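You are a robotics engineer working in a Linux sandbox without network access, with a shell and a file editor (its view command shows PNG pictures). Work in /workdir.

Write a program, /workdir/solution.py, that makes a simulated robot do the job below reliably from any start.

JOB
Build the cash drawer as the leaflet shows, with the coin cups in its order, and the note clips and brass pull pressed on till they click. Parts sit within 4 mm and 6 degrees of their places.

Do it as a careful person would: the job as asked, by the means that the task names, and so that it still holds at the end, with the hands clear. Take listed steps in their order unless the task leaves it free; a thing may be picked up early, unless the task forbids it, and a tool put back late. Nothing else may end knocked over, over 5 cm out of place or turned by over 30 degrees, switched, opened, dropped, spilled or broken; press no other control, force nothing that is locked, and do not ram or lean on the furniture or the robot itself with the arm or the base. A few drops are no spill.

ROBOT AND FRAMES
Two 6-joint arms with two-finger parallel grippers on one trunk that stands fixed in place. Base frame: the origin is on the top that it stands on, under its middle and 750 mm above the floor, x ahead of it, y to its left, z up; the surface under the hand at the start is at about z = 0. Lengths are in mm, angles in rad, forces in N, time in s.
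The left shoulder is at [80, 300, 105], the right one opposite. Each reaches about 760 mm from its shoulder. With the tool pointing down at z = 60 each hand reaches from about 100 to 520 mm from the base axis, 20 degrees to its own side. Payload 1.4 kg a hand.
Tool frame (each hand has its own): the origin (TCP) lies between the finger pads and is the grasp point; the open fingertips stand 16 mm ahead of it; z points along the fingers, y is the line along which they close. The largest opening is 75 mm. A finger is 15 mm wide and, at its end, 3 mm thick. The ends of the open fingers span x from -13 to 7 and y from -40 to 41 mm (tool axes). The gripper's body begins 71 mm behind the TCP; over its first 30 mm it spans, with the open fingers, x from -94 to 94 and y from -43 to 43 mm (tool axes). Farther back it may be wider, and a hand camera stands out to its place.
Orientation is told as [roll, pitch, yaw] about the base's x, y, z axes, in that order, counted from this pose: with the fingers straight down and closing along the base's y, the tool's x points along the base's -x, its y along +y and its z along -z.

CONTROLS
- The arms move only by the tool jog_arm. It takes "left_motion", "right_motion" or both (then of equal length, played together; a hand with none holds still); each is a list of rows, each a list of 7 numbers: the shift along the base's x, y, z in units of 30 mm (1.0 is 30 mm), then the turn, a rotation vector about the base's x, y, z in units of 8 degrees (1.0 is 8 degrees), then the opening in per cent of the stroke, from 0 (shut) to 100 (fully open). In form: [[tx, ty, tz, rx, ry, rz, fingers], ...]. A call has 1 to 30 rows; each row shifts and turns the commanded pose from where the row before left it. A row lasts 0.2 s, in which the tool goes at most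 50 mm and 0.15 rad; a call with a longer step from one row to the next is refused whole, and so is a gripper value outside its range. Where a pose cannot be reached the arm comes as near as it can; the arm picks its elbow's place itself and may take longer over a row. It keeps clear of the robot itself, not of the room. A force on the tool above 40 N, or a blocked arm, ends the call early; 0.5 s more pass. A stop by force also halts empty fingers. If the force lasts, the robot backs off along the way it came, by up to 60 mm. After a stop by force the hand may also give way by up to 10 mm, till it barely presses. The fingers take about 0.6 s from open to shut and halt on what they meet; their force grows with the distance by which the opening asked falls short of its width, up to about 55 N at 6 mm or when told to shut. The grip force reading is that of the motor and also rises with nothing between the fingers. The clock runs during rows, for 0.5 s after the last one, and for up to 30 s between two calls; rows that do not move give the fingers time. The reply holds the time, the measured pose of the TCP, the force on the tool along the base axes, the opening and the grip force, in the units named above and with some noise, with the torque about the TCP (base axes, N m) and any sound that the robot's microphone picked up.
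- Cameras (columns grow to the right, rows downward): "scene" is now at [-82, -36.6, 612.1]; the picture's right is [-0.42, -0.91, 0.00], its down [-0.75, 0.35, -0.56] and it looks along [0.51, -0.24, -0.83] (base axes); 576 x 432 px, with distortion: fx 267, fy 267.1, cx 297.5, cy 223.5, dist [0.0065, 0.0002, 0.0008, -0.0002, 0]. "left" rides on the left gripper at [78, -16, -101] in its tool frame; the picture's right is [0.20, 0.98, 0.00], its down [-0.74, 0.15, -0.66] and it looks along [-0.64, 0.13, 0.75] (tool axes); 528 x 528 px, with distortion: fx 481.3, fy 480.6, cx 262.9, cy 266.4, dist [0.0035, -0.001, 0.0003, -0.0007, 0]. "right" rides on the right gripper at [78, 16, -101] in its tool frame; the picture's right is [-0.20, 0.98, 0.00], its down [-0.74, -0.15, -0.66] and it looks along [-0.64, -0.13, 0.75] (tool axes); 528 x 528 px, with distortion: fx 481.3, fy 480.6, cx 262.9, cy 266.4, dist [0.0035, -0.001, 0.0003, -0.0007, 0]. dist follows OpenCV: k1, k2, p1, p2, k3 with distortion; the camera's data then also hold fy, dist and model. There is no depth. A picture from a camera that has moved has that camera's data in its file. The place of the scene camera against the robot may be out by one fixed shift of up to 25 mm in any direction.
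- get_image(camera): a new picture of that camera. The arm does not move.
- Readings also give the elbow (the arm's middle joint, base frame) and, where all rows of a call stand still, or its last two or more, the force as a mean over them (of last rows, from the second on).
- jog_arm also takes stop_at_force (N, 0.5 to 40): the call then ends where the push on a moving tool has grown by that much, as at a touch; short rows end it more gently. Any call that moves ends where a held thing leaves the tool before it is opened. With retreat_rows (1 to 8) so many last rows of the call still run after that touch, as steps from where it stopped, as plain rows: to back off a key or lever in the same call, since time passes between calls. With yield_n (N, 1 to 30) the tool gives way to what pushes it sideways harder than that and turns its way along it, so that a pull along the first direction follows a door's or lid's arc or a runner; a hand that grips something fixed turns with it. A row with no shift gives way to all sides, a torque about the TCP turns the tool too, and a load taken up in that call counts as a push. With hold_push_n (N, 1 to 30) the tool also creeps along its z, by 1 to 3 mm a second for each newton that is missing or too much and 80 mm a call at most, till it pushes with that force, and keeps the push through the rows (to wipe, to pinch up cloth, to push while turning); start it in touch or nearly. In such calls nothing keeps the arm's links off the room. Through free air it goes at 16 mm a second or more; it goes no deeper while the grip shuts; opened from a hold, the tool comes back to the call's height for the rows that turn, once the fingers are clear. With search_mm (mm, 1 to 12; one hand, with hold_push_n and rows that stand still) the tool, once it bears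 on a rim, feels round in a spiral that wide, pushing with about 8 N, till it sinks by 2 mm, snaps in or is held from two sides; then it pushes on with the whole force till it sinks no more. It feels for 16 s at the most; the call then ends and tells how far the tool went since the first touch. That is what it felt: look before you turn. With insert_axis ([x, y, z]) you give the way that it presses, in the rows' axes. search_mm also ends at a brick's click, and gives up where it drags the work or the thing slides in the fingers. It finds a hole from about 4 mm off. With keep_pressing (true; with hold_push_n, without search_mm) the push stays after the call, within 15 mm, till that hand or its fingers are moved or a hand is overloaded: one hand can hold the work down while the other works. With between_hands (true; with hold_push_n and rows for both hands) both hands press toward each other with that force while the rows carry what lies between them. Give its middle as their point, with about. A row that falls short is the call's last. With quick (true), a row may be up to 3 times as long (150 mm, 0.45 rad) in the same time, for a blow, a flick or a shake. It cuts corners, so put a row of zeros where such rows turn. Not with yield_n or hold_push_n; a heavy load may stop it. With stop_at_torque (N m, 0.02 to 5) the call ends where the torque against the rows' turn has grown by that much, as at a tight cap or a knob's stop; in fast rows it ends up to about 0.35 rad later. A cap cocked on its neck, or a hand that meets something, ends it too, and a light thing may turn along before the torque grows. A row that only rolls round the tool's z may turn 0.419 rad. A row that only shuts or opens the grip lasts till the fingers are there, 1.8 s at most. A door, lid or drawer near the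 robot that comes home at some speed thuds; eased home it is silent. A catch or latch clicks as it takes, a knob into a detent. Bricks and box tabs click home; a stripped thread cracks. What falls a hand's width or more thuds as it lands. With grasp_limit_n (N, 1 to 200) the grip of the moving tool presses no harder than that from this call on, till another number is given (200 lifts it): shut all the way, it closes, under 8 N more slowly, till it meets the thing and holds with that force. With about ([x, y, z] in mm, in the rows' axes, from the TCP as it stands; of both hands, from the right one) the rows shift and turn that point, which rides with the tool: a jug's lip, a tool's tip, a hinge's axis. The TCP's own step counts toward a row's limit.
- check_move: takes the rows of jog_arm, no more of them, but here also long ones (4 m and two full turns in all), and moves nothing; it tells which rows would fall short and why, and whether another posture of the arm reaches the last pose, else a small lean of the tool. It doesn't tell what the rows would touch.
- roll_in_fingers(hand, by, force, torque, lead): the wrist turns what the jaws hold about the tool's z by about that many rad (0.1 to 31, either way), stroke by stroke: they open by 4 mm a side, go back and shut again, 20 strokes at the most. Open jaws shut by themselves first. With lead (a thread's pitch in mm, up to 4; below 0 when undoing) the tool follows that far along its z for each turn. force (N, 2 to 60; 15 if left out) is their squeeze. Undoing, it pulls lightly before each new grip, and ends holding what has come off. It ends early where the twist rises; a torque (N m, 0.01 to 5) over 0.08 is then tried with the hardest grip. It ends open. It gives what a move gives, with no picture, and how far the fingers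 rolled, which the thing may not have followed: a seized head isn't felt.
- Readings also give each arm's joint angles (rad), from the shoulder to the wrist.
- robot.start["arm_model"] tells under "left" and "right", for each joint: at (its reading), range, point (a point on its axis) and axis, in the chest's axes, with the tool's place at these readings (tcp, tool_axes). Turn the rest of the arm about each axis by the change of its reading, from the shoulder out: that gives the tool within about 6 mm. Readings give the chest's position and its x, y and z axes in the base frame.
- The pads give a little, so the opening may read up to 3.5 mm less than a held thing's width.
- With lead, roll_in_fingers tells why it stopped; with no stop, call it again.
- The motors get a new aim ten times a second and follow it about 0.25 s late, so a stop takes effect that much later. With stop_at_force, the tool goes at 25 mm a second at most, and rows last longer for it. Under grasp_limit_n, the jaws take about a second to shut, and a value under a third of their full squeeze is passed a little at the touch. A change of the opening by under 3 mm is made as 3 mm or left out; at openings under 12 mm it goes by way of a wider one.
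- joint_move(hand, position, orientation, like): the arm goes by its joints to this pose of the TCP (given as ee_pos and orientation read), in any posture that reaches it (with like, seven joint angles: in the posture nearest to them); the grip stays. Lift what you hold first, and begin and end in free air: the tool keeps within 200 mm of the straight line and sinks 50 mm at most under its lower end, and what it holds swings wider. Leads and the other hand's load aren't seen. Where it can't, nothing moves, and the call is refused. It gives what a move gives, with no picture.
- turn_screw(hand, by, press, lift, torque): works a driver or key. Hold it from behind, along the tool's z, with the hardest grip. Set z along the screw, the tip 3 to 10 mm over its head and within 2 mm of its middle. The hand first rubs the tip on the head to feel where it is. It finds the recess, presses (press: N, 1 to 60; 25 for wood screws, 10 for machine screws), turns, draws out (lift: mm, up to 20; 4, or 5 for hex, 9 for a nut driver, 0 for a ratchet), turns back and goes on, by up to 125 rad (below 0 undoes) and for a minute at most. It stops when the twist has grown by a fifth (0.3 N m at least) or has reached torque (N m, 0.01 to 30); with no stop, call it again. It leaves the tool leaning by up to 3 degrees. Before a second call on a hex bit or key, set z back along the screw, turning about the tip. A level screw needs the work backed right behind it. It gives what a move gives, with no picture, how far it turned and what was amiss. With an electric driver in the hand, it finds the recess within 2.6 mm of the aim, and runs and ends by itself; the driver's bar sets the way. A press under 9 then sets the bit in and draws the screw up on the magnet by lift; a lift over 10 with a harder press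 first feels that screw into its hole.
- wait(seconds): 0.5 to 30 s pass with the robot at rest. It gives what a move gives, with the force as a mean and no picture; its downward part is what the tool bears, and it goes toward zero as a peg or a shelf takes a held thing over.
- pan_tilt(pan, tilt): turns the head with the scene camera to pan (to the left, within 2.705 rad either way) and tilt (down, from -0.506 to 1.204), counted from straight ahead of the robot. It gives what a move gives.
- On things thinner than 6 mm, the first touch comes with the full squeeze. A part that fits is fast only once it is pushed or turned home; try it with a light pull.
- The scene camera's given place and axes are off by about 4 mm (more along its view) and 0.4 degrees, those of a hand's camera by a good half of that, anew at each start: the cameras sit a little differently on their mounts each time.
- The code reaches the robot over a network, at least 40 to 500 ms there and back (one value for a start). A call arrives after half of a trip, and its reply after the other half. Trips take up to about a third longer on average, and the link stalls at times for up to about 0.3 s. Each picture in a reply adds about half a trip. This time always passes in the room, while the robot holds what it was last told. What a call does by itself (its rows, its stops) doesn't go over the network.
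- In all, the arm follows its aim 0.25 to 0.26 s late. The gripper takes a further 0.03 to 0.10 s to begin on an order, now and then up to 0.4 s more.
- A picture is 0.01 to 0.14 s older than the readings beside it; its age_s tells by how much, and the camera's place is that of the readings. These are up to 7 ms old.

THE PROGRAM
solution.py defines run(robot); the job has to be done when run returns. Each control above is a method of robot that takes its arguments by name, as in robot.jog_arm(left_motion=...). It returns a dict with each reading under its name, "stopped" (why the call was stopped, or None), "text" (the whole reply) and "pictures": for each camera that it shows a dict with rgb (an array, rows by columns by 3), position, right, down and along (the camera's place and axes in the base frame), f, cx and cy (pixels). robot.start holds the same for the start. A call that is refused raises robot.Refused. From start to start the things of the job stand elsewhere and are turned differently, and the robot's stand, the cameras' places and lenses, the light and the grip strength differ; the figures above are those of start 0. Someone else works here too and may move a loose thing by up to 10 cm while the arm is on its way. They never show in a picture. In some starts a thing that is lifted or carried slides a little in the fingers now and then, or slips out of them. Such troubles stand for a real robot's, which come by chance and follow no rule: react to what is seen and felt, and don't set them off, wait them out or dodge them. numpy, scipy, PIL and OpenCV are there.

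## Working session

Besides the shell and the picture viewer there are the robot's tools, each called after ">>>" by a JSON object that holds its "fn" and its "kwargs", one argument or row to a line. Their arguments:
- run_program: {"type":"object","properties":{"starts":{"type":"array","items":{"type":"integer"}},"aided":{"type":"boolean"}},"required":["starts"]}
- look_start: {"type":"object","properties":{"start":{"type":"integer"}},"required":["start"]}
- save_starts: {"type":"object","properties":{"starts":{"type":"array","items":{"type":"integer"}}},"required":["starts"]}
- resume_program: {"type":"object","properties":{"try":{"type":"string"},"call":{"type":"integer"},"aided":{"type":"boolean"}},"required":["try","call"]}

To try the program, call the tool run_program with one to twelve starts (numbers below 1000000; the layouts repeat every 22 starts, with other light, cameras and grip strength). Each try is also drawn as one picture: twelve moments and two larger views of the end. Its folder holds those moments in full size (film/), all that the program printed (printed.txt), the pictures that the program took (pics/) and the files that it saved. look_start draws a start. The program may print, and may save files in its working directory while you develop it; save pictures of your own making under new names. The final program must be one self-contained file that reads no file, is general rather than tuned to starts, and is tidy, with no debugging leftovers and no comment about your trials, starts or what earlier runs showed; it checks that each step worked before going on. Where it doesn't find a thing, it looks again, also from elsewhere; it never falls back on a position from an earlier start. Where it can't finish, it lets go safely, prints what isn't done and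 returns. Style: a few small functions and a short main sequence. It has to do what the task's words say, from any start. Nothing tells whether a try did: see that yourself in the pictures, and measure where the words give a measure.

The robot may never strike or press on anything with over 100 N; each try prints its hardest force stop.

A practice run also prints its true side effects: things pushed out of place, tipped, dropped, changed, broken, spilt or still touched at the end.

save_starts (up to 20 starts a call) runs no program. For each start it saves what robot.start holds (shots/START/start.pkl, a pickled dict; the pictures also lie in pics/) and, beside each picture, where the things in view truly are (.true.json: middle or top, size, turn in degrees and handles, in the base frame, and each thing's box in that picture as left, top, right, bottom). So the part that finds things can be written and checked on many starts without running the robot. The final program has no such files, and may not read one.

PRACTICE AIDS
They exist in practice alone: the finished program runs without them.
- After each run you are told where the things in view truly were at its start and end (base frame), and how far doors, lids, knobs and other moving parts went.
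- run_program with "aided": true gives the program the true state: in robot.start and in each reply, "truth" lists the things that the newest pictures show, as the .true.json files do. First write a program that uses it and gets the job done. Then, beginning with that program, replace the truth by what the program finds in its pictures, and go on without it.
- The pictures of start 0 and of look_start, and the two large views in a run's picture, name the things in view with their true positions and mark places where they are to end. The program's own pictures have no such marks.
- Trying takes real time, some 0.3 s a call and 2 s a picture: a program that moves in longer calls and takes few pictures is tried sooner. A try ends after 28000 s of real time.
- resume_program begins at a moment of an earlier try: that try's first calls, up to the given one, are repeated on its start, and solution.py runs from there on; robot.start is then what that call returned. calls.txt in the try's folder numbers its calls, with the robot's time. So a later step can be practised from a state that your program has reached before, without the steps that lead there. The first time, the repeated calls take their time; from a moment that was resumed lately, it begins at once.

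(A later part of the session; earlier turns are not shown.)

```bash
cd /workdir; cat src/c_arm.py
```

```text
# ---------------------------------------------------------------- the filter

class Filter:
    """Kalman filter over small corrections to all poses and calibrations."""

    SIZE = 192

    def __init__(self):
        self.x, self.cov, self.used = np.zeros(self.SIZE), np.zeros((self.SIZE, self.SIZE)), 0

    def add(self, sigma):
        slots = slice(self.used, self.used + len(sigma))
        self.used = slots.stop
        self.reset(slots, np.diag(np.square(sigma)))
        return slots

    def reset(self, slots, cov):
        self.x[slots] = self.cov[slots] = self.cov[:, slots] = 0
        self.cov[slots, slots] = cov

    def observe(self, slope, error, sigma):
        """Takes in that a quantity, which depends on the state by `slope`, is `error` more than was thought."""
        link = self.cov @ slope
        gain = link / (slope @ link + sigma ** 2)
        self.x, self.cov = self.x + gain * error, self.cov - np.outer(gain, link)

    def fade(self, slots, keep, sigma):
        """Lets a passing error forget its past."""
        self.x[slots] *= keep
        self.cov[slots] *= keep
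        self.cov[:, slots] *= keep
        self.cov[slots, slots] += np.eye(slots.stop - slots.start) * sigma ** 2 * (1 - keep ** 2)


def spread(sigma, about=np.eye(4)):
    """Covariance of a pose from doubts (mm, degrees) along the axes of a frame that rides on it."""
    A = adjoint(about) * np.r_[sigma[:3], np.radians(sigma[3:])]
    return A @ A.T


class Node:
    """An estimated pose, in the world or on a parent."""

    def __init__(self, kalman):
        self.kalman, self.slots = kalman, kalman.add(np.zeros(6))
        self.base, self.parent = np.eye(4), None

    def put(self, local, cov, parent=None):
        self.base, self.parent = local, parent
        self.kalman.reset(self.slots, cov)
        return self

    def doubt(self, cov):
        self.kalman.cov[self.slots, self.slots] += cov

    @property
    def local(self):
        return self.base @ from_twist(self.kalman.x[self.slots])

    @property
    def pose(self):
        return self.parent.pose @ self.local if self.parent else self.local

    def jacobian(self):
        J = adjoint(inv(self.local)) @ self.parent.jacobian() if self.parent else np.zeros((6, Filter.SIZE))
        J[:, self.slots] += np.eye(6)
        return J


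# ---------------------------------------------------------------- the arms

JOINTS = [0, 1, 3, 4, 5, 6]
STIFFNESS = np.array([80, 80, 80, 10, 10, 10]) * 1000.0
PLAY = 0.0025
ORIGIN = SimpleNamespace(pose=np.eye(4))


def picture_pose(picture):
    u, _, v = np.linalg.svd(np.array([picture[key] for key in ('right', 'down', 'along')], float).T)
    T = pose(*picture['position'])
    T[:3, :3] = u @ v
    return T


class Arm:
    """Kinematics, calibration and motion of one arm. `q` is read, `command` is what was asked."""

    def __init__(self, robot, side, kalman):
        self.robot, self.side, self.kalman = robot, side, kalman
        model, chest = robot.start['arm_model'][side], np.array(robot.start['chest position'])
        self.home, self.limits, axes, points = (np.array(model[key])[JOINTS] for key in ('at', 'range', 'axis', 'point'))
        self.limits += np.outer([0.012] * 5 + [0.035], [1, -1])  # the robot shifts an aim that is at a joint's end
        self.limits[2, 0] = 0.45  # a straighter elbow loses control of the reach
        self.axes, self.points = axes / norm(axes)[:, None], points + chest
        self.column = Shape([rod(self.points[0] * [1, 1, 0], self.points[0] * [1, 1, 0] + [0, 0, 415], 55)])
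        self.screws = np.zeros((6, 4, 4))
        for screw, axis, point in zip(self.screws, self.axes, self.points):
            screw[:3] = np.c_[skew(axis), np.cross(point, axis)]
        self.tool = pose(*(model['tcp'] + chest))
        self.tool[:3, :3] = Rotation.from_matrix(np.transpose(model['tool_axes'])).as_matrix()
        self.usual = np.array([0, 0.3, 1.5, 1.25, 1.57, 0])
        self.shift, self.offset, self.scale, self.play = (kalman.add(np.zeros(n)) for n in (3, 6, 6, 6))
        self.forget()
        self.lags, self.sense = np.array([[0] * 6, [4, 14, 11, 11, 11, 10], [-5, -20, -16, -11, -11, -11]]) / 1000, np.zeros(6, int)
        self.q, self.load, self.grasp, self.other, self.clicked = self.home, None, None, None, False
        self.read(robot.start)
        self.command, self.grip, self.squeeze = self.q, min(100, self.width / 0.75), 200
        self.mount = inv(self.forward(self.q, raw=True)) @ picture_pose(robot.start['pictures'][side])
        self.camera = Node(kalman).put(self.mount, spread([1.5, 1.5, 2, 0.25, 0.25, 0.25]), self)

    def forget(self):
        """Starts the calibration afresh: the joints may be out by degrees, yet the tool by millimetres only."""
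        link = np.eye(21)
        link[:3, 3:9] = -self.rates(self.usual, raw=True)[1][:3]
        link *= [7, 7, 6, 0.02, 0.02, 0.03, 0.06, 0.05, 0.05, 0.004, 0.012, 0.008, 0.008, 0.004, 0.004] + [PLAY] * 6
        self.kalman.reset(slice(self.shift.start, self.play.stop), link @ link.T)

    def chain(self, q, raw=False):
        """Tool poses, joint axes and points on them; with the calibration unless raw."""
        x = self.kalman.x * (not raw)
        turn = q + x[self.offset] + x[self.play] + x[self.scale] * (q - self.usual) - self.home
        T, axes, points = pose(*x[self.shift]), [], []
        for j, screw in enumerate(self.screws):
            angle = turn[..., j, None, None]
            T = T @ (np.eye(4) + np.sin(angle) * screw + (1 - np.cos(angle)) * (screw @ screw))
            axes.append(T[..., :3, :3] @ self.axes[j])
            points.append(T[..., :3, :3] @ self.points[j] + T[..., :3, 3])
        return T @ self.tool, np.stack(axes, -2), np.stack(points, -2)

    def forward(self, q, raw=False):
        return self.chain(q, raw)[0]

    def rates(self, q, raw=False):
        """Tool poses, and the tool's speed and spin for each joint."""
        T, axes, points = self.chain(q, raw)
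        return T, np.concatenate([np.cross(axes, T[..., None, :3, 3] - points), axes], -1).swapaxes(-1, -2)

    @property
    def pose(self):
        return self.forward(self.q)

    def jacobian(self):
        T, rates = self.rates(self.q)
        J = np.zeros((6, Filter.SIZE))
        J[:3, self.shift] = np.eye(3)
        J[:, self.offset] = J[:, self.play] = rates
        J[:, self.scale] = rates * (self.q - self.usual)
        return np.kron(np.eye(2), T[:3, :3].T) @ J

    def first_guess(self, T):
        q = np.broadcast_to(self.usual, T.shape[:-2] + (6,)).copy()
        wrist = T[..., :3, 3] - 165 * T[..., :3, 2] - self.points[0]
        q[..., 0] = np.arctan2(wrist[..., 1], wrist[..., 0]) * self.axes[0, 2]
        R = inv(self.forward(q)) @ T
        twist = np.arctan2(R[..., 1, 0] - R[..., 0, 1], R[..., 0, 0] + R[..., 1, 1])
        q[..., 5] = twist * (self.axes[5] @ self.tool[:3, 2])
        return q

    def solve(self, T, q=None, margin=0.025, lever=200, raw=False):
        """Joint angles nearest to tool poses, and the miss in mm; a radian counts as `lever` mm."""
        q = self.first_guess(T) if q is None else np.broadcast_to(q, T.shape[:-2] + (6,))
        low, high = self.limits[:, 0] + margin, self.limits[:, 1] - margin
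        for _ in range(16):
            now, J = self.rates(q, raw)
            turn = np.cross(now[..., :3, :3], T[..., :3, :3], axis=-2).sum(-1) / 2
            error = np.concatenate([T[..., :3, 3] - now[..., :3, 3], turn * lever], -1)[..., None]
            J[..., 3:, :] *= lever
            free = np.ones(q.shape, bool)
            for _ in range(2):
                A = (J * free[..., None, :]).swapaxes(-1, -2)
                step = np.linalg.solve(A @ A.swapaxes(-1, -2) + np.eye(6) * lever ** 2 / 400, A @ error)[..., 0]
                free &= ~((q >= high) & (step > 0) | (q <= low) & (step < 0))
            q = np.clip(q + step / np.maximum(1, np.abs(step).max(-1, keepdims=True) / 0.45), low, high)
            if np.abs(step).max() < 1e-4:
                break
        miss = self.forward(q, raw) - T
        return q, np.sqrt((miss[..., :3, 3] ** 2).sum(-1) + (miss[..., :3, :3] ** 2).sum((-1, -2)) * lever ** 2 / 2)

    def read(self, reply):
        told = pose(*reply[self.side + '_ee_pos'], *np.degrees(reply[self.side + '_orientation'])) @ TOOL_DOWN
        q = self.solve(told, np.array(reply[self.side + '_joint angles'])[JOINTS], margin=-0.2, raw=True)[0]
        self.kalman.fade(self.play, np.exp(-np.abs(q - self.q).sum() / 1.2), PLAY)
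        self.q, self.width = q, reply[self.side + '_grip_width']
        self.force = np.array(reply[self.side + '_wrist_force'])

    def send(self, commands, **options):
        """Plays joint commands as rows, rounded as the robot rounds them, and listens for what clicks home or pops out."""
        for first in range(0, len(commands), 30):
            batch = np.clip(commands[first:first + 30], *self.limits.T)
            T = self.forward(np.vstack([self.command, batch]), raw=True)
            turns = Rotation.from_matrix(T[1:, :3, :3] @ T[:-1, :3, :3].swapaxes(1, 2)).as_rotvec(degrees=True)
            shifts, turns = np.diff(T[:, :3, 3].round(1), axis=0), np.diff(turns.cumsum(0).round(2), axis=0, prepend=0)
            rows = np.c_[shifts / 30, turns / 8, np.full(len(batch), self.grip)]
            try:
                reply = self.robot.jog_arm(**{self.side + '_motion': rows.tolist()}, **options)
            except self.robot.Refused as refusal:
                raise Trouble(f'a move was refused: {refusal}') from refusal
            self.read(reply)
            self.other.read(reply)
            self.command = self.q + self.lag(self.sense) if 'out of reach' in reply['text'] else batch[-1]
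            for sound in re.findall('click|snap|pop', reply['text']):
                self.clicked = sound != 'pop'
            if reply['stopped']:
                self.command = self.q
                raise Stopped(f'the {self.side} arm was stopped: {reply["stopped"]}')
            if self.load and not self.grips():
                raise Trouble('it slipped out of the fingers')

    def anchor(self, q):
        """Goes by the joints to angles close by, after which the robot's aim is known exactly."""
        T = self.forward(q, raw=True)
        turn = Rotation.from_matrix((T @ inv(TOOL_DOWN))[:3, :3]).as_euler('xyz')
        with suppress(self.robot.Refused):
            self.read(self.robot.joint_move(hand=self.side, position=T[:3, 3].tolist(), orientation=turn.tolist(),
                                            like=np.insert(q, 2, 0).tolist()))
            self.command = q

    def grips(self):
        """Whether the opening is that of the last grasp."""
        return max(1, self.grasp.width - 4) < self.width < self.grasp.width + 2

    def follow(self, way, speed=40, force=np.zeros(3), still=1, free=False):
        """Moves through joint angles, at most `speed` mm a row, leading each joint by its lag.

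        A move that is `free` of all touch has to arrive, and teaches the lags.
        """
        way = np.vstack([self.q, way])
        way = way[np.r_[True, norm(np.diff(way, axis=0))[:-1] > 0.002, True]]
        way = np.delete(way, -2, 0) if len(way) > 2 and norm(way[-1] - way[-2]) < 0.002 else way
        T = self.forward(way)
        steps = np.diff(way, axis=0)
        rows = np.maximum(norm(np.diff(T[:, :3, 3], axis=0)) / speed, norm(steps) / min(0.1, speed / 300))
        clock = np.r_[0, np.cumsum(rows + 1e-9)]
        count = int(clock[-1]) + 2
        share = np.arange(1, count + 1) / count
        ease = min(1.0, 2.5 / count) / (2 * np.pi)
        times = (share - ease * np.sin(2 * np.pi * share)) * clock[-1]
        path = np.array([np.interp(times, clock, angles) for angles in way.T]).T
        commands, force = [], force + [0, 0, self.load.kind.weight if self.load else 0]
        for q, step in zip(path, steps[np.clip(np.searchsorted(clock, times) - 1, 0, len(steps) - 1)]):
            self.sense = np.sign(step).astype(int) * (np.ptp(way, axis=0) > 0.002)
            commands.append(q + self.lag(self.sense) + self.rates(q)[1][:3].T @ force / STIFFNESS)
        self.send(self.evened(commands + commands[-1:] * still))
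        if free:
            miss = way[-1] - self.q
            if np.abs(miss).max() > 0.08:
                raise Trouble(f'the {self.side} arm was held back')
            self.lags[self.sense, range(6)] += 0.2 * np.clip(miss, -0.012, 0.012) * (steps[-3:].sum(0) * self.sense > 0.005)

    def push(self, force=0):
        """Bears down with a force from where the tool is; with none, it eases off."""
        self.follow([self.q], force=np.array([0, 0, -force]), still=2)

    def lag(self, sense):
        """How far each joint trails its command when it turns this way."""
        return self.lags[sense, range(6)]

    def evened(self, commands):
        """Halves steps that are too long for a row."""
        path = np.vstack([self.command, commands])
        while True:
            T = self.forward(path, raw=True)
            shifts, turns = norm(np.diff(T[:, :3, 3], axis=0)), np.linalg.norm(np.diff(T[:, :3, :3], axis=0), axis=(1, 2)) / np.sqrt(2)
            k = np.nonzero((shifts > 48) | (turns > 0.14) | (norm(np.diff(path, axis=0)) > 0.3))[0]
            if not len(k):
                return path[1:]
            path = np.insert(path, k + 1, (path[k] + path[k + 1]) / 2, axis=0)

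    def line(self, T, speed=20, **options):
        """Moves the tool straight to a pose, or as near as the joints allow."""
        start = self.pose
        shift, turn = T[:3, 3] - start[:3, 3], to_twist(inv(start) @ T)[3:]
        share = np.linspace(0, 1, int(max(norm(shift) / 12, norm(turn) / 0.1)) + 2)[1:, None]
        poses = start @ from_twist(share * np.r_[0, 0, 0, turn])
        poses[:, :3, 3] += share * shift
        self.follow(self.solve(poses, self.q, margin=0.012, lever=100)[0], speed, **options)

    def settle(self, T, within=1.5, tries=3):
        """Nudges the joints till the tool reads as at the pose."""
        goal = self.solve(T, self.q, margin=0.012, lever=100)[0]
        for _ in range(tries):
            error = np.clip(goal - self.q, -0.04, 0.04)
            if norm(self.rates(self.q)[1] @ error * [1, 1, 0.6, 100, 100, 100]) < within:
                return
            sense = np.sign(error).astype(int) * (np.abs(error) > 0.002)
            lead = np.where(sense == self.sense, np.clip(self.command - self.q, -0.04, 0.04), self.lag(sense))
            command = np.where(sense, self.q + 0.8 * error + lead, self.command)
            self.sense = np.where(sense, sense, self.sense)
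            self.send(self.evened([(self.command + command) / 2, command]))

    def open(self, width, squeeze=200):
        """Sets the opening in mm and the limit of the grip's force, and waits for the fingers."""
        options = {} if squeeze == self.squeeze else {'grasp_limit_n': squeeze}
        self.grip, self.squeeze = float(np.clip(width / 0.75, 0, 100)), squeeze
        self.send([self.command] * 3, **options)

    def links(self, q):
        """Shoulder, elbow, the forearm's end and the wrist. The calibration shifts the hand, but not the shoulder."""
        return self.chain(q)[2][..., 1:5, :] - np.outer([1, 0.5, 0, 0], self.kalman.x[self.shift])

    def solids(self):
        """The arm as it stands, as (node, shape) pairs."""
        joints = self.links(self.q)
        rods = [rod(a - (b - a) * 30 / norm(b - a), b + (b - a) * 30 / norm(b - a), 45) for a, b in zip(joints, joints[1:])]
        foot = rod(self.points[0] * [1, 1, 0], self.points[0] + [0, 0, 80], 55)
        return [(ORIGIN, Shape(rods + [foot])), (self, HAND), (self, finger_shape(round(self.width), 1.5))]
```

```bash
cd /workdir; cat src/d_vision.py src/e_world.py
```

```text
# ---------------------------------------------------------------- pictures

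DIRECTIONS = 12
LOG_COLOUR = np.array([[0.33, 0.33, 0.33], [1, 0, -1], [0.7, -1.4, 0.7]], np.float32)


class Outline(SimpleNamespace):
    """Pieces of visible edges: points and runs in the camera's frame, pixels, normals, weights."""


class View:
    """An undistorted picture. `scene` lists what is in it, as (node, shape) pairs."""

    def __init__(self, picture, camera, scene):
        self.camera, self.scene, self.maps = camera, scene, {}
        self.focal = np.array([picture['f'], picture.get('fy', picture['f'])])
        self.centre = np.array([picture['cx'], picture['cy']])
        self.size = np.array(picture['rgb'].shape[1::-1])
        K = np.c_[np.r_[np.diag(self.focal), [[0, 0]]], np.r_[self.centre, 1]]
        grid = cv2.initUndistortRectifyMap(K, np.array(picture.get('dist', np.zeros(5))), None, K, self.size, cv2.CV_32FC1)
        self.rgb = cv2.remap(picture['rgb'], *grid, cv2.INTER_CUBIC, borderMode=cv2.BORDER_REPLICATE)
        self.colour = np.log(self.rgb.astype(np.float32) + 20) @ LOG_COLOUR.T
        self.open = np.ones(self.size[::-1], np.uint8)

    def pixels(self, points):
        return points[..., :2] / np.maximum(points[..., 2:], 5) * self.focal + self.centre

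    def project(self, points):
        return self.pixels(apply(inv(self.camera.pose), points))

    def rays(self, pixels):
        return np.c_[(pixels - self.centre) / self.focal, np.ones(len(pixels))]

    def on_level(self, pixels, z):
        """Where the rays of pixels meet a height."""
        T = self.camera.pose
        rays = self.rays(pixels) @ T[:3, :3].T
        return T[:3, 3] + rays * (z - T[2, 3]) / np.minimum(rays[:, 2:], -1e-3)

    def lookup(self, image, pixels):
        """Values of an image at pixels, zero outside it."""
        u, v = np.moveaxis(np.rint(pixels).astype(int), -1, 0)
        inside = (u >= 0) & (v >= 0) & (u < self.size[0]) & (v < self.size[1])
        return image[v * inside, u * inside] * inside

    def paint(self, image, shape, T, value):
        for corners in shape.solids:
            points = apply(inv(self.camera.pose) @ T, corners)
            ahead, behind = points[points[:, 2] > 20][:, None], points[points[:, 2] <= 20]
            cuts = ahead + (behind - ahead) * (ahead[..., 2:] - 20) / (ahead[..., 2:] - behind[:, 2:])
            if len(ahead):
                pixels = self.pixels(np.r_[ahead[:, 0], cuts.reshape(-1, 3)])
                cv2.fillConvexPoly(image, cv2.convexHull(np.rint(pixels).astype(np.int32)), value)
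        return image

    def cast(self, placed, pixels):
        """Depth, normal and index of the nearest of (shape, pose) pairs under each pixel."""
        rays = self.rays(pixels)
        depth, normal, index = np.full(len(rays), 1e5), np.zeros((len(rays), 3)), np.full(len(rays), -1)
        for k, (shape, T) in enumerate(placed):
            for corners, planes in zip(shape.solids, shape.planes):
                points = apply(T, corners)
                if points[:, 2].max() < 5:
                    continue
                drawn = self.pixels(points)
                near = np.nonzero(((pixels >= drawn.min(0)) & (pixels <= drawn.max(0))).all(1) | (points[:, 2].min() < 5))[0]
                if not len(near):
                    continue
                normals = planes[:, :3] @ T[:3, :3].T
                slope = rays[near] @ normals.T + 1e-12
                meet = (normals @ T[:3, 3] - planes[:, 3]) / slope
                entries = np.where(slope < 0, meet, -1e9)
                entry = entries.max(1)
                hit = (entry > 0) & (entry < np.where(slope < 0, 1e9, meet).min(1)) & (entry < depth[near])
                depth[near[hit]], normal[near[hit]], index[near[hit]] = entry[hit], normals[entries.argmax(1)[hit]], k
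        return depth, normal, index

    def outline(self, bodies, piece=10, beyond=0):
        """The edges of bodies that should show; `beyond` widens the picture and sees through the robot."""
        to_camera = inv(self.camera.pose)
        scene = [(body, body.shape) for body in bodies]
        scene += [(node, shape) for node, shape in self.scene
                  if node not in bodies and (node.known if isinstance(node, Body) else not beyond)]
        placed = [(shape, to_camera @ node.pose) for node, shape in scene]
        columns = []
        for k, (shape, T) in enumerate(placed[:len(bodies)]):
            points, runs, edge = shape.edge_pieces(piece * np.median(norm(apply(T, shape.corners))) / self.focal[0])
            columns.append((points, apply(T, points), runs @ T[:3, :3].T, edge, np.full(len(edge), k), edge >= shape.solid_edges))
        local, points, runs, edge, body, drawn = (np.concatenate(column) for column in zip(*columns))
        pixels = self.pixels(points)
        along = self.pixels(points + runs) - pixels
        keep = (points[:, 2] > 20) & (norm(along) > 0.8)
        keep &= ((pixels > 2 - beyond) & (pixels < self.size - 3 + beyond)).all(1) if beyond else self.lookup(self.open, pixels) > 0
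        keep = np.nonzero(keep)[0]
        across = along[keep, ::-1] * [1, -1] / norm(along[keep])[:, None]
        probes = (pixels[keep] + np.array([0, -0.7, 0.7, -3, 3])[:, None, None] * across).reshape(-1, 2)
        depth, normal, index = self.cast(placed, probes)
        hits, normal = (self.rays(probes) * depth[:, None]).reshape(5, -1, 3), normal.reshape(5, -1, 3)
        index = index.reshape(5, -1)

        def differ(a, b):
            bent = ((normal[a] * normal[b]).sum(1) < 0.85) | (np.abs(((hits[a] - hits[b]) * normal[a]).sum(1)) > 1.2)
            return (index[a] != index[b]) | (index[a] >= 0) & bent
        shows = (hits[0, :, 2] > points[keep, 2] - 0.5) & (differ(1, 2) | drawn[keep]) & (index[1:3] == body[keep]).any(0)
        shows = np.nonzero(shows)[0]
        shows = shows[np.unique(np.c_[pixels[keep] / 2, np.abs(across[:, 0]) * 3][shows].round(), axis=0, return_index=True)[1]]
        weight = np.minimum(1, norm(along[keep]) * 2 / piece) * np.where(differ(1, 3) | differ(2, 4), 0.3, 1)
        keep = keep[shows]
        return Outline(local=local[keep], points=points[keep], runs=runs[keep], pixels=pixels[keep], along=along[keep],
                       across=across[shows], weight=weight[shows], edge=edge[keep], body=body[keep])

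    def edges_near(self, outline, reach):
        """Offsets and strengths of the four clearest picture edges across each piece."""
        steps = np.arange(-reach - 1.5, reach + 1.51, 0.5)
        grid = (outline.pixels[:, None, None] + steps[:, None, None] * outline.across[:, None, None]
                + np.linspace(-0.8, 0.8, 5)[:, None] * outline.along[:, None, None]).astype(np.float32)
        flat = grid.reshape(len(grid), -1, 2)
        colour = cv2.remap(self.colour, flat, None, cv2.INTER_LINEAR).reshape(*grid.shape[:3], 3).mean(2)
        usable = cv2.remap(self.open, flat, None, cv2.INTER_NEAREST).reshape(grid.shape[:3]).min(2)
        change = norm(colour[:, 4:] - colour[:, :-4]) * usable[:, 2:-2]
        a, b, c = change[:, :-2], change[:, 1:-1], change[:, 2:]
        strength = np.where((b > a) & (b >= c) & (a > 0) & (c > 0), b, 0)
        offset = steps[3:-3] + 0.25 * (a - c) / np.minimum(a - 2 * b + c, -1e-9) * (strength > 0)
        best = np.argsort(-strength, axis=1)[:, :4]
        return np.take_along_axis(offset, best, 1), np.take_along_axis(strength, best, 1)

    def edge_maps(self, blur):
        """Edge strength by direction, spread over `blur` pixels and near zero on average."""
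        if None not in self.maps:
            smooth = cv2.GaussianBlur(self.colour, (0, 0), 0.8)
            dx, dy = cv2.Sobel(smooth, -1, 1, 0, ksize=1), cv2.Sobel(smooth, -1, 0, 1, ksize=1)
            y, x = np.mgrid[-5:6, -5:6]
            maps = []
            for angle in np.arange(DIRECTIONS) * np.pi / DIRECTIONS:
                c, s = float(np.cos(angle)), float(np.sin(angle))
                kernel = np.exp(-((x * c + y * s) / 0.6) ** 2 / 2 - ((y * c - x * s) / 3) ** 2 / 2)
                maps.append(cv2.transform(cv2.filter2D(dx * c + dy * s, -1, kernel / kernel.sum()) ** 2, np.ones((1, 3))))
            maps = np.array(maps)
            self.maps[None] = maps / (maps + 0.005) * (maps / (maps.max(0) + 1e-9)) ** 3 * self.open
        if blur not in self.maps:
            usable, window, maps = self.open.astype(np.float32), (20 + 6 * blur,) * 2, []
            for strength in self.maps[None]:
                strength = cv2.GaussianBlur(cv2.dilate(strength, np.ones((blur // 2 * 2 + 1,) * 2)), (0, 0), blur * 0.6)
                maps.append((strength - 0.7 * cv2.blur(strength * usable, window) / (cv2.blur(usable, window) + 1e-3)) * usable)
            self.maps[blur] = np.pad(maps, ((0, 0), (1, 1), (1, 1))).astype(np.float16)
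        return self.maps[blur]

    def edge_score(self, outline, moves, blur):
        """How well an outline lies on picture edges after each of some moves in the camera's frame."""
        maps, count, scores = self.edge_maps(blur), len(outline.points), []
        ends = np.r_[outline.points, outline.points + outline.runs]
        ends = np.c_[ends, np.ones(2 * count)].T.astype(np.float32)
        lens = np.c_[np.r_[np.diag(self.focal), [[0, 0]]], np.r_[self.centre, 1], np.zeros(3)]
        for first in range(0, len(moves), 400):
            u, v, depth = ((lens @ moves[first:first + 400]).astype(np.float32) @ ends).swapaxes(0, 1)
            u, v = u / np.maximum(depth, 5), v / np.maximum(depth, 5)
            angle = np.arctan2(u[:, count:] - u[:, :count], v[:, :count] - v[:, count:])
            rows = np.clip(v[:, :count] + 1.5, 0, self.size[1] + 1).astype(int)
            columns = np.clip(u[:, :count] + 1.5, 0, self.size[0] + 1).astype(int)
            scores.append(maps[np.rint(angle * (DIRECTIONS / np.pi)).astype(int) % DIRECTIONS, rows, columns] @ outline.weight)
        return np.concatenate(scores)

    def relative(self, body):
        """A body's pose in the camera's frame, and how its twist there depends on the filter's state."""
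        T = inv(self.camera.pose) @ body.pose
        return T, adjoint(T) @ body.jacobian() - self.camera.jacobian()

    def slopes(self, outline):
        """Pixels across each piece for each part of a twist in the camera's frame."""
        scaled = outline.across * self.focal / outline.points[:, 2:]
        slope = np.c_[scaled, -(scaled * outline.points[:, :2]).sum(1) / outline.points[:, 2]]
        return np.c_[slope, np.cross(outline.points, slope)]


def anneal(score, size, blurs, first=3000, keep=40, children=25):
    """Maximises score(samples of a unit normal, blur), from coarse to fine."""
    random = np.random.default_rng(0)
    samples, step = np.r_[np.zeros((1, size)), random.normal(size=(first, size))], 0.35
    for blur in blurs:
        best = samples[np.argsort(-score(samples, blur))[:keep]]
        jumps = random.normal(size=(keep, children, size)) * random.uniform(0.2, 1.3, (keep, children, 1)) * step
        samples, step = np.r_[best, (best[:, None] + jumps).reshape(-1, size)], step * 0.72
    return samples[score(samples, blurs[-1]).argmax()]


def coarse_state(view, bodies):
    """The filter state that best lays the bodies, taken as one, on the picture's edges."""
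    kalman = view.camera.kalman
    outline = view.outline(bodies, piece=14, beyond=40)
    if len(outline.points) < 6:
        return kalman.x
    T, J = view.relative(bodies[np.bincount(outline.body, outline.weight).argmax()])
    cov, slopes = J @ kalman.cov @ J.T, view.slopes(outline)
    doubt = np.sqrt(np.percentile(((slopes @ cov) * slopes).sum(1), 75))
    if doubt < 2:
        return kalman.x
    pivot = pose(*outline.points.mean(0))
    J = adjoint(inv(pivot)) @ J
    root = np.linalg.cholesky(J @ kalman.cov @ J.T + np.eye(6) * 1e-10)

    def score(samples, blur):
        moves = pivot @ from_twist(samples @ root.T) @ inv(pivot)
        return view.edge_score(outline, moves, blur) - 0.25 * (samples ** 2).sum(1)
    best = anneal(score, 6, [blur for blur in (10, 10, 6, 6, 4, 4, 2, 2, 1, 1) if blur < doubt], int(min(4000, doubt * 200)))
    return kalman.x + kalman.cov @ J.T @ np.linalg.solve(root.T, best)


def fit(view, bodies, least=0.4, roughness=0.2):
    """Corrects the filter by the edges of bodies. Returns each body's share of edges found and edges due.

    The correction is kept only if the share of all is at least `least`.
    """
    kalman = view.camera.kalman
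    prior, support = kalman.x, {body: (0, 0) for body in bodies}
    kalman.x = coarse_state(view, bodies)
    for reach, gate in (6, 2.5), (4, 1.4), (3, 0.8):
        outline = view.outline(bodies)
        if outline.weight.sum() < 3:
            kalman.x = prior
            return support
        offsets, strengths = view.edges_near(outline, reach)
        strengths = strengths ** 2 / (strengths ** 2 + 0.06 ** 2) * np.sqrt(strengths / (strengths.max(1, keepdims=True) + 1e-9))
        shown, member = np.unique(outline.body, return_inverse=True)
        J = np.vstack([view.relative(bodies[k])[1] for k in shown])
        H = (np.eye(len(shown))[member][:, :, None] * view.slopes(outline)[:, None]).reshape(len(member), -1)
        _, edge, count = np.unique(outline.edge * 100 + member, return_inverse=True, return_counts=True)
        variance = gate ** 2 + np.minimum(count[edge], 8) * (roughness * view.focal[0] / outline.points[:, 2]) ** 2
        cov, start, step = J @ kalman.cov @ J.T, J @ (kalman.x - prior), np.zeros(len(J))
        for width in np.linspace(1.5, 1, 6) * gate:
            odds = strengths * np.exp(-0.5 * ((offsets - (H @ step)[:, None]) / width) ** 2)
            found = odds.sum(1) / (odds.sum(1) + 0.15)
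            weighted = H.T * found * outline.weight / variance
            gain = np.linalg.inv(np.eye(len(J)) + weighted @ H @ cov)
            pull = gain @ weighted @ ((odds * offsets).sum(1) / (odds.sum(1) + 1e-9) + H @ start)
            step = cov @ pull - start
        kalman.x = prior + kalman.cov @ J.T @ pull
    for k, body in enumerate(bodies):
        weight = outline.weight * (outline.body == k)
        support[body] = (weight @ found / max(weight.sum(), 1e-9), weight.sum())
    if overall(support)[0] < least:
        kalman.x = prior
    else:
        link = kalman.cov @ J.T
        shrink = link @ gain @ weighted @ H @ link.T
        kalman.cov = kalman.cov - (shrink + shrink.T) / 2
    return support


def overall(support):
    """The share of edges found and the edges due, over all bodies of a fit."""
    shares, weights = np.transpose(list(support.values()))
    return shares @ weights / max(weights.sum(), 1e-9), weights.sum()


# ---------------------------------------------------------------- the workplace

CUP_COLOURS = 'red', 'green', 'blue', 'yellow', 'black', 'white'
CUP_ROW = 113.5, 70.5, 21.5, -21.5, -70.5, -113.5
PARKED = np.array([-1.75, 0.0, 1.55, 1.1, 1.57])


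def self_gap(gap):
    """What a gap between a hand and the robot's body is worth: the robot may refuse the last 17 mm."""
    return np.maximum(gap - 17, gap / 4)


class Body(Node):
    """A thing on the table. `known`: it has a place; `sure`: that place can guide a camera."""

    def __init__(self, kalman, name, kind, colour, goal):
        super().__init__(kalman)
        self.name, self.kind, self.shape, self.colour, self.goal = name, kind, kind.shape, colour, goal
        self.known = self.sure = self.clicked = self.fitted = False
        self.failed, self.patience = [], 26

    @property
    def middle(self):
        return apply(self.pose, [self.shape.middle])[0]

    def lay(self, T, sigma, parent=None):
        """Puts the body at a pose in the world, with doubts along the world's axes."""
        upright = inv(T) @ pose(*apply(T, [self.shape.middle])[0])
        self.known, self.sure = True, False
        return self.put(inv(parent.pose) @ T if parent else T, spread(sigma, upright), parent)


class World:
    """The robot, the things and what is known of them."""

    def __init__(self, robot):
        self.robot, self.kalman, self.random = robot, Filter(), np.random.default_rng(0)
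        self.arms = left, right = [Arm(robot, side, self.kalman) for side in ('left', 'right')]
        left.other, right.other = right, left
        mast = Node(self.kalman).put(np.eye(4), spread([12, 12, 12, 0, 0, 0]))
        self.head = Node(self.kalman).put(np.eye(4), spread([3, 3, 5, 0.3, 0.3, 0.3]), mast)
        self.bodies, self.planned, self.overview, self.table_colours = [], [], None, {}
        self.jig, self.case, self.leaflet = self.add('jig', JIG), self.add('case', CASE), self.add('leaflet', LEAFLET)
        self.rack, self.holder = self.add('rack', RACK), self.add('clip holder', HOLDER)
        self.boards = [self.add('back board', BACK, goal=pose(93, 0, 34)), self.add('cross rail', RAIL, goal=pose(-42.5, 0, 25)),
                       *(self.add('divider', DIVIDER, goal=pose(-6.5, y, 31)) for y in (46, -46)),
                       self.add('oak front', FRONT, goal=pose(-112.7, 0, 41))]
        self.cups = [self.add(f'{name} cup', CUP, name, pose(-74.5, y, 8)) for name, y in zip(CUP_COLOURS, CUP_ROW)]
        self.clips = [self.add('note clip', CLIP, 'black', pose(93, y, 60)) for y in (0, 92, -92)]
        self.pull = self.add('brass pull', PULL, 'brass', pose(-112.7, 0, 71))
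        self.parts = self.boards + self.cups + self.clips + [self.pull]

    def add(self, name, kind, colour='wood', goal=None):
        self.bodies.append(Body(self.kalman, name, kind, colour, goal))
        return self.bodies[-1]

    def things(self, *but):
        """All that stands in the room besides the arms, as (node, shape) pairs."""
        around = [(self.jig, BENCHES)] * self.jig.known + self.planned
        return [(body, body.shape) for body in self.bodies if body.known and body not in but] + around + [(ORIGIN, STAND)]

    # ---- seeing

    def snap(self, arm=None):
        """A picture from a hand or from the head, with the robot masked out."""
        name = arm.side if arm else 'scene'
        picture = self.robot.get_image(camera=name)['pictures'][name]
        if arm:
            robot = [(arm, finger_shape(round(arm.width), 1.5))] + arm.other.solids()
        else:
            self.head.base = picture_pose(picture)
            robot = self.arms[0].solids() + self.arms[1].solids()
        robot.append((ORIGIN, STAND))
        view = View(picture, arm.camera if arm else self.head, [(body, body.shape) for body in self.bodies] + robot)
        for node, shape in robot:
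            view.paint(view.open, shape, node.pose, 0)
        view.open = cv2.erode(view.open, np.ones((7, 7)), borderValue=0)
        for holder in self.arms:
            if holder.load:
                load = view.paint(np.zeros_like(view.open), holder.load.shape, holder.load.pose, 1)
                view.open[4:-4, 4:-4] |= cv2.dilate(load, np.ones((15, 15)))[4:-4, 4:-4]
        return view

    def orient(self, view, *but):
        """Corrects the camera by the things whose places are sure; true if the picture bore that out."""
        marks = [body for body in self.bodies if body.sure and body not in but and not isinstance(body.parent, Arm)]
        share, weight = overall(fit(view, marks))
        return weight > 20 and share >= 0.4

    # ---- keeping clear

    def room(self, arm, q, opening=None, but=()):
        """The least gap between the room and the arm with its load, for each set of joint angles.

        If the other arm is among the things left out, it is taken to be parked.
        """
        groups = [finger_shape(round(min(75, arm.width if opening is None else opening))).skin(7), HAND.skin(16)]
        if arm.load and arm.load not in but:
            groups.append(apply(arm.load.local, arm.load.shape.skin(9)))
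        points = apply(arm.forward(q), np.vstack(groups))
        shoulder, elbow, *_ = joints = arm.links(q).swapaxes(0, 1)
        upper = (elbow - shoulder)[:, None]
        along = np.clip(((points - shoulder[:, None]) * upper).sum(-1) / (upper ** 2).sum(-1), -0.4, 1)
        gaps = np.minimum(points[..., 2], self_gap(norm(points - shoulder[:, None] - along[..., None] * upper) - 52)).min(1)
        bones = np.concatenate([np.linspace(a, b, 6, axis=1) for a, b in zip(joints[1:], joints[2:])], axis=1)
        for node, shape in self.things(arm.load, *but) + ([(ORIGIN, arm.other.column)] if arm.other in but else arm.other.solids()):
            T, far = inv(node.pose), 47.0 if node is ORIGIN else 30.0
            near = norm(points.mean(1) - apply(node.pose, [shape.middle])) < shape.radius + 330
            gap = shape.gap(apply(T, bones), far + 45).min(1) - 45
            gap[near] = np.minimum(gap[near], shape.gap(apply(T, points[near]), far).min(1))
            gaps = np.minimum(gaps, self_gap(gap) if node is ORIGIN else gap)
        return gaps

    def is_clear(self, arm, way):
        """Whether a way keeps its distance from everything, as far as its ends allow."""
        counts = np.ceil(norm(np.diff(way, axis=0)) / 0.06).astype(int)
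        path = np.vstack([way[:1]] + [np.linspace(a, b, n + 1)[1:] for a, b, n in zip(way, way[1:], counts)])
        gone = np.r_[0, np.cumsum(norm(np.diff(path, axis=0)))]
        ends = self.room(arm, path[[0, -1]])
        due = np.minimum(ends - 2, ends * 0.6 - 1)[:, None] + np.maximum(0, np.array([gone, gone[-1] - gone]) - 0.5) * 25
        due = np.minimum(18, due.min(0))
        return all((self.room(arm, path[k::3]) >= due[k::3]).all() for k in range(min(3, len(path))))

    def ways(self, arm, goal):
        """Ways to joint angles that pass over all loose things, from the straightest to ever wider ones."""
        ends = np.array([arm.q, goal])
        tools = arm.forward(ends)
        lowest = apply(tools, np.r_[[[0, 0, 16]], apply(arm.load.local, arm.load.shape.corners) if arm.load else np.zeros((0, 3))])
        least = tools[:, 2, 3] + np.maximum(0, 76 - lowest[..., 2].min(1)) * (norm(tools[0, :2, 3] - tools[1, :2, 3]) > 25)
        raised = np.tile(tools, (6, 1, 1, 1))
        raised[..., 2, 3] = np.maximum(least, least.max() + np.array([[-1000], [0], [25], [55], [90], [130]]))
        raised = arm.solve(raised, ends, lever=30)[0]
        for up, over in raised if arm.load in self.boards else []:
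            arc = np.linspace(up, over, 7)
            line = arm.forward(arc)
            line[:, :3, 3] = np.linspace(line[0, :3, 3], line[-1, :3, 3], len(line))
            yield np.vstack([arm.q, arm.solve(line, arc, lever=30)[0], goal])
        for up, over in raised:
            yield np.array([arm.q, up, over, goal])
        for k in range(150):
            up, over = raised[self.random.integers(len(raised))]
            via = (up + over) / 2 + self.random.normal(size=6) * [0.5, 0.7, 0.7, 0.7, 0.3, 0.8] * (0.3 + k / 100)
            yield np.array([arm.q, up, np.clip(via, *(arm.limits + [0.05, -0.05]).T), over, goal])

    def travel(self, arm, goal, alone=True):
        """Moves an arm to joint angles without touching anything, after the other arm has made way."""
        if alone and not arm.other.load:
            self.park(arm.other)
        for way in self.ways(arm, goal):
            if self.is_clear(arm, way):
                return arm.follow(way[1:], 36 if arm.load else 44, free=True)
        raise Trouble(f'no free way for the {arm.side} arm')

    def is_parked(self, arm):
        return norm(arm.q[:3] - PARKED[:3]) < 0.2

    def park(self, *arms):
        for arm in arms or self.arms:
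            if not self.is_parked(arm):
                q = np.r_[PARKED, np.clip(arm.q[5], -1.5, 1.5)]
                self.travel(arm, q, alone=False)
                arm.anchor(q)

    def look_from_above(self, pan=0.0):
        """Takes the arms out of the way and a picture with the head."""
        self.park()
        self.robot.pan_tilt(pan=pan, tilt=0.95)
        self.overview = self.snap()
        if self.jig.sure:
            self.orient(self.overview)
        return self.overview

    def viewpoints(self, arm, point, distance, but, room):
        """Joint angles from which a hand's camera sees a point, and what it costs to go there."""
        sight = np.array([78 - 0.48 * distance, 0, 0.88 * distance - 101])
        tools = np.array([pose(*point, yaw=yaw) @ pose(roll=roll, pitch=pitch) @ TOOL_DOWN @ pose(*-sight)
                          for yaw in range(0, 360, 20) for pitch in (-30, -15, 0, 15) for roll in (-20, 0, 20)])
        q, miss = arm.solve(tools)
        q, tools = q[miss < 6], tools[miss < 6]
        if not len(q):
            return q, np.zeros(0)
        lines = np.linspace(apply(tools, [arm.mount[:3, 3]])[:, 0], point, 20, axis=1)[:, :-1]
        seen = np.min([shape.gap(apply(inv(node.pose), lines)).min(1) for node, shape in self.things(*but)], 0)
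        good = (self.room(arm, q, 75, but=[arm.other]) > room) & (tools[:, 2, 3] > 92)
        return q[good], (norm((q - arm.q) * [1, 1, 1, 1, 1, 0.5]) + np.maximum(0, 15 - seen) / 6)[good]

    def look(self, arms, point, distance=210, but=(), avoid=(), room=18, facing=np.zeros(3)):
        """Takes a picture of a point with the hand that comes to it best: away from viewpoints to avoid, and along a line to face."""
        options = []
        for arm in arms:
            for factor in 1, 1.25, 1.6:
                q, cost = self.viewpoints(arm, point, distance * factor, but, room)
                eyes = apply(arm.forward(q), [arm.mount[:3, 3]])[:, 0]
                cost += sum(np.maximum(0, 6 - norm(eyes - eye) / 25) for eye in avoid) + 4 * (factor - 1)
                cost -= 16 * np.abs((eyes - point) @ facing) / norm(eyes - point)
                options += [(c, arm, angles) for c, angles in zip(cost + self.is_parked(arm), q)]
        if not options:
            raise Trouble('no hand can see the place')
        _, arm, q = min(options, key=lambda option: option[0])
        self.travel(arm, q)
        if arm.grip < 100:
            arm.open(75)
        return self.snap(arm)
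```

```bash
cd /workdir; cat src/g_planning.py
```

```text
# ---------------------------------------------------------------- planning

PLAY_ROOM = 12
RELAY_COST, PASSING_COST = 5, 6
SKEWS = [pose(z=10) @ pose(roll=roll, yaw=yaw) @ pose(z=-10) for roll in (0, 9, -9) for yaw in (0, 12, -12)]


def tool_costs(world, part, T, options, lift=28, margin=0.02):
    """What each of some grasps costs each arm with the part at a pose; infinite if out of reach or blocked."""
    tools, widths = T @ np.array([grasp.pose for grasp in options]), np.array([grasp.width for grasp in options])
    slant, costs = np.degrees(np.arccos(np.clip(-tools[:, 2, 2], -1, 1))), np.full((2, len(options)), np.inf)
    for row, arm in zip(costs, world.arms):
        k = np.nonzero((slant < 62) & (norm(tools[:, :3, 3] - arm.points[1]) < 700))[0]
        if not len(k):
            continue
        q, miss = arm.solve(tools[k], margin=margin)
        others, misses = arm.solve(np.array([pose(z=lift) @ tools[k], tools[k] @ pose(z=-28)]), q, margin=margin)
        miss, gaps = np.maximum(miss, misses.max(0)), np.full(len(k), 6.0)
        for width, angles in itertools.product(set(widths[k]), (q, *others)):
            left = np.nonzero((miss < 8) & (widths[k] == width) & (gaps > 0.5))[0]
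            if len(left):
                gaps[left] = np.minimum(gaps[left], world.room(arm, angles[left], width + PLAY_ROOM, [part, arm.other]))
        stretch = np.maximum(0, 1.15 - others[0, :, 2]) / 0.22
        cramp = np.maximum(0, 1 - np.abs(np.array([q, *others])[..., None] - arm.limits).min((0, 2, 3)) / 0.12)
        row[k] = np.where((gaps > 0.5) & (miss < 8), miss + (6 - gaps) * 0.8 + stretch ** 2 + 1.5 * cramp ** 2, np.inf)
    return costs + (slant / 25) ** 2 / 2 + [grasp.cost / 2 for grasp in options]


def spot_costs(world, part, place, options):
    """As tool_costs for a spot on the table, which should not be close to the robot's own body."""
    feet = np.array([[0, 0]] + [arm.points[0, :2] for arm in world.arms])
    return tool_costs(world, part, place, options) + max(0, 200 - norm(feet - place[:2, 3]).min()) / 25


def picking_costs(world, part):
    """The costs of taking the part from where it lies, and for each grasp the skew with which to come at it."""
    options = part.kind.grasps
    costs = [tool_costs(world, part, part.pose, options)]
    if costs[0].min() > 3 and part not in world.boards:
        costs += [2.5 + tool_costs(world, part, part.pose, [skewed(grasp, skew) for grasp in options]) for skew in SKEWS[1:]]
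    costs = np.array(costs)
    for arm, failed in part.failed:
        costs[:, world.arms.index(arm)] += [4 / (1 + np.abs(grasp.pose - failed.pose)[:3, :3].sum()) for grasp in options]
    return costs.min(0), costs.argmin(0)


def skewed(grasp, skew):
    return SimpleNamespace(**{**vars(grasp), 'pose': grasp.pose @ skew})


def fitting_costs(world, part, goal):
    costs = tool_costs(world, part, world.case.pose @ goal, part.kind.grasps, part.kind.entry + 12, 0.03)
    return np.where(['fit' in grasp.uses for grasp in part.kind.grasps], costs, np.inf)


@lru_cache(maxsize=None)
def passing_costs(kind):
    """What it costs to pass a part from each grasp to each other one; infinite where the hands would touch."""
    costs = np.full((len(kind.grasps),) * 2, np.inf)
    givers = [grasp for grasp in kind.grasps if 'fit' not in grasp.uses]
    for taker in (grasp for grasp in kind.grasps if 'take' in grasp.uses):
        hand = np.r_[finger_shape(round(taker.width + PLAY_ROOM)).skin(7), HAND.skin(24)]
        for width, group in itertools.groupby(givers, lambda grasp: grasp.width):
            numbers, poses = zip(*((grasp.number, grasp.pose) for grasp in group))
            points = apply(inv(np.array(poses)) @ taker.pose, hand)
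            gaps = np.minimum(finger_shape(round(min(75, width + PLAY_ROOM))).gap(points), HAND.gap(points)).min(1)
            costs[numbers, taker.number] = np.where(gaps > 6, PASSING_COST + (30 - gaps) / 6, np.inf)
    return costs


@lru_cache(maxsize=None)
def change_costs(kind):
    """What it costs to get from each grasp of each arm to each other: by keeping it, or by passing the part over, or over and back."""
    passing = passing_costs(kind)
    keeping = np.where(np.eye(len(passing)), 0, np.inf)
    for grasp in kind.grasps:
        if 'take' in grasp.uses:
            keeping = np.minimum(keeping, passing[:, [grasp.number]] + passing[grasp.number])
    return np.block([[keeping, passing], [passing, keeping]])


@lru_cache(maxsize=None)
def holding_out(arm):
    """Many postures in which an arm holds its hand out between the two arms, not upward."""
    random, found = np.random.default_rng(0), []
    for _ in range(20):
        q = random.uniform(*(arm.limits + [0.15, -0.15]).T, (20000, 6))
        T = arm.forward(q, raw=True)
        found.append(q[(np.abs(T[:, :3, 3] - [280, 0, 240]) < [130, 170, 90]).all(1) & (T[:, 2, 2] < 0)])
    return np.vstack(found)


def meeting(world, giver, given, grasp, count=None):
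    """Joint angles at which an arm holds out a part so that the other gets it in a grasp; None if there are none."""
    taker, q = giver.other, holding_out(giver)[:count]
    T = giver.forward(q) @ inv(given) @ grasp.pose
    q, T = q[T[:, 2, 2] < 0], T[T[:, 2, 2] < 0]
    if not len(q):
        return None
    taken, miss = taker.solve(np.array([T, T @ pose(z=-60)]), margin=0.12)
    ends = [np.linspace(*arm.links(angles).swapaxes(0, 1)[[1, 3]], 6, axis=1) for arm, angles in ((giver, q), (taker, taken[0]))]
    good = (miss.max(0) < 2) & (norm(ends[0][:, None] - ends[1][:, :, None]).min((1, 2)) > 150)
    costs = np.where(good, norm((np.array([q, taken[0]]) - giver.usual) * [0.5, 1, 1, 0.7, 1.5, 0.3]).sum(0), np.inf)
    for k in np.argsort(costs)[:min(20, good.sum())]:
        if min(world.room(giver, q[[k]], but=[taker]).min(), world.room(taker, taken[:, k], but=[giver]).min()) > 25:
            return q[k]


def free_places(world, part, count):
    """Poses on the table that is seen to be bare, the roomier ones first."""
    view, cell = world.overview, 5
    grid = np.stack(np.mgrid[0:520:cell, -700:700:cell, 5:6], -1)[:, :, 0].astype(float)
    shares = colour_shares(world, view)
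    bare = view.lookup((shares['table'] + shares['wood'] + shares['pale']) * view.open, view.project(grid)) > 0.5
    for node, shape in world.things(part) + [(world.case, DRAWER)]:
        bare &= shape.gap(apply(inv(node.pose), grid)) > 3
    room = cv2.distanceTransform(np.pad(bare & on_table(world, grid), 1).astype(np.uint8), cv2.DIST_L2, 3) * cell
    spots = grid[bare][world.random.integers(bare.sum(), size=3000)] * [1, 1, 0]
    rests = np.array(part.kind.rests)[world.random.integers(-2, len(part.kind.rests), size=len(spots)).clip(0)]
    places = from_twist(np.c_[spots, np.zeros((len(spots), 2)), world.random.uniform(-np.pi, np.pi, len(spots))]) @ rests
    rows, columns, _ = np.moveaxis(((apply(places, part.shape.skin(18)) - grid[0, 0]) / cell + 1.5).astype(int), -1, 0)
    gaps = room[rows.clip(0, len(room) - 1), columns.clip(0, room.shape[1] - 1)].min(1)
    order = np.argsort(world.random.uniform(0, 25, len(gaps)) - np.minimum(gaps, 45))
    return places[order[gaps[order] > 14]][:count]


def relays(world, part, start, end, aside):
    """The part's place (None) and, where needed or if it is to be put `aside`, spots on the table that lead there.

    With each come the costs of getting home from it in each grasp of each arm.
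    """
    change, least = change_costs(part.kind), start.min() + end.min()
    held = (start[:, None] + change).min(0)
    places, costs, taken, onward = [None], [end], [np.full(end.size, np.inf)], np.array([np.inf if aside else 0])
    spots = free_places(world, part, 240) if (held + end + onward).min() > least + RELAY_COST else []
    for first in range(0, len(spots), 20):
        for place in spots[first:first + 20]:
            places.append(place)
            costs.append(spot_costs(world, part, place, part.kind.grasps).ravel())
            taken.append((costs[-1][:, None] + change).min(0))
        legs = np.array([(row + costs).min(1) for row in taken]) + RELAY_COST * (1 + 2 * part.kind.topples)
        rest = np.r_[0, legs[1:, 0]]
        for _ in range(3):
            rest = np.minimum(rest, (legs + rest).min(1))
        onward = np.r_[onward[0], rest[1:]]
        if ((held + costs).min(1) + onward).min() < least + RELAY_COST + 3 + first / 12:
            break
    return places, costs + onward[:, None]


def handovers(world, arm, first, last, kind, wanted):
    """For each passing on the way from one grasp to another, what each grasp of the taker is worth; None if the hands cannot meet.

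    `wanted` holds the costs of ending in each grasp with this arm and with the other.
    """
    passing = passing_costs(kind)
    if last >= len(passing):
        steps, costs = [first, last - len(passing)], [wanted[1]]
    elif last != first:
        steps, costs = [first, (passing[first] + passing[:, last]).argmin(), last], [(passing + wanted[0]).min(1), wanted[0]]
        costs[0][steps[1]] = 0
    else:
        return []
    pairs = zip((arm, arm.other), steps, steps[1:])
    return costs if all(meeting(world, giver, kind.grasps[k].pose, kind.grasps[n], 400) is not None for giver, k, n in pairs) else None


def next_leg(world, part, aside=False):
    """The first leg of the cheapest way home: arm, grasp, handovers and the place to go to."""
    start, skews = picking_costs(world, part)
    end = fitting_costs(world, part, part.goal)
    if start.min() + end.min() == np.inf:
        raise Trouble('no grasp gets at it' if start.min() == np.inf else 'its place is out of reach')
    places, costs = relays(world, part, start.ravel(), end.ravel(), aside)
    ways, count = start.reshape(-1, 1) + change_costs(part.kind), len(part.kind.grasps)
    while True:
        totals = (ways.min(0) + costs).min(1)
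        if totals.min() == np.inf:
            raise Trouble('no grasp takes it to its place')
        wanted = costs[totals.argmin()]
        first, last = np.unravel_index((ways + wanted).argmin(), ways.shape)
        side, k = divmod(first, count)
        passes = handovers(world, world.arms[side], k, (last - side * count) % (2 * count), part.kind, np.roll(wanted.reshape(2, -1), side, 0))
        if passes is not None:
            return SimpleNamespace(arm=world.arms[side], grasp=part.kind.grasps[k], skew=SKEWS[skews[side, k]],
                                   passes=passes, place=places[totals.argmin()])
        ways[first, last] = np.inf


def share_out_holes(world):
    """Gives each free hole to the clip that suits it, and puts the clips in order: the middle hole has least room."""
    clips = [clip for clip in world.clips if not clip.fitted]
    holes, costs = [clip.goal for clip in clips], []
    for clip in clips:
        held = (picking_costs(world, clip)[0].reshape(-1, 1) + change_costs(CLIP)).min(0)
        for hole in holes:
            end, there = fitting_costs(world, clip, hole).ravel(), apart(clip, clip.pose, world.case.pose @ hole) < 8
            costs.append(-99 if there else min((held + end).min(), held.min() + end.min() + RELAY_COST + 3, 99))
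    for clip, k in zip(clips, linear_sum_assignment(np.reshape(costs, (len(clips), -1)))[1]):
        clip.goal = holes[k]
    world.clips.sort(key=lambda clip: abs(clip.goal[1, 3] - 1))


def loose_parts(world, *but):
    return [part for part in world.parts if part.known and part.parent in (None, world.rack) and not part.fitted and part not in but]


def in_the_way(world, part):
    """Loose parts that stand where the part is to go, or that it would hem in there."""
    found, goal = [], world.case.pose @ part.goal
    for other in loose_parts(world, part):
        gap = part.shape.gap(apply(inv(goal) @ other.pose, other.shape.skin(9)), 60.0).min()
        if gap < 8:
            found.append(other)
        elif gap < 60 and part in world.boards:
            now = picking_costs(world, other)[0].min()
            world.planned = [(SimpleNamespace(pose=goal), part.shape)]
            found += [other] * int(picking_costs(world, other)[0].min() > now + 3)
            world.planned = []
    return found


def cost_without(world, part, others):
    """What it would cost to pick the part up if some other parts were not there."""
    for other in others:
        other.known = False
    cost = picking_costs(world, part)[0].min()
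    for other in others:
        other.known = True
    return min(cost, 99)


def can_make_way(world, part):
    with suppress(Trouble):
        return cost_without(world, part, []) < 9 and next_leg(world, part, aside=True)


def hemming_in(world, part):
    """If the part is hard to get at, the loose parts around it whose going would help, the most helpful first."""
    gaps = {other: part.shape.gap(apply(inv(part.pose) @ other.pose, other.shape.skin(9)), 80.0).min() for other in loose_parts(world, part)}
    now = cost_without(world, part, [])
    near = [other for other in sorted(gaps, key=gaps.get) if now > 9 and gaps[other] < 80 and can_make_way(world, other)]
    if cost_without(world, part, near) > now - 8:
        return []
    return sorted(near, key=lambda other: cost_without(world, part, [other]))
```

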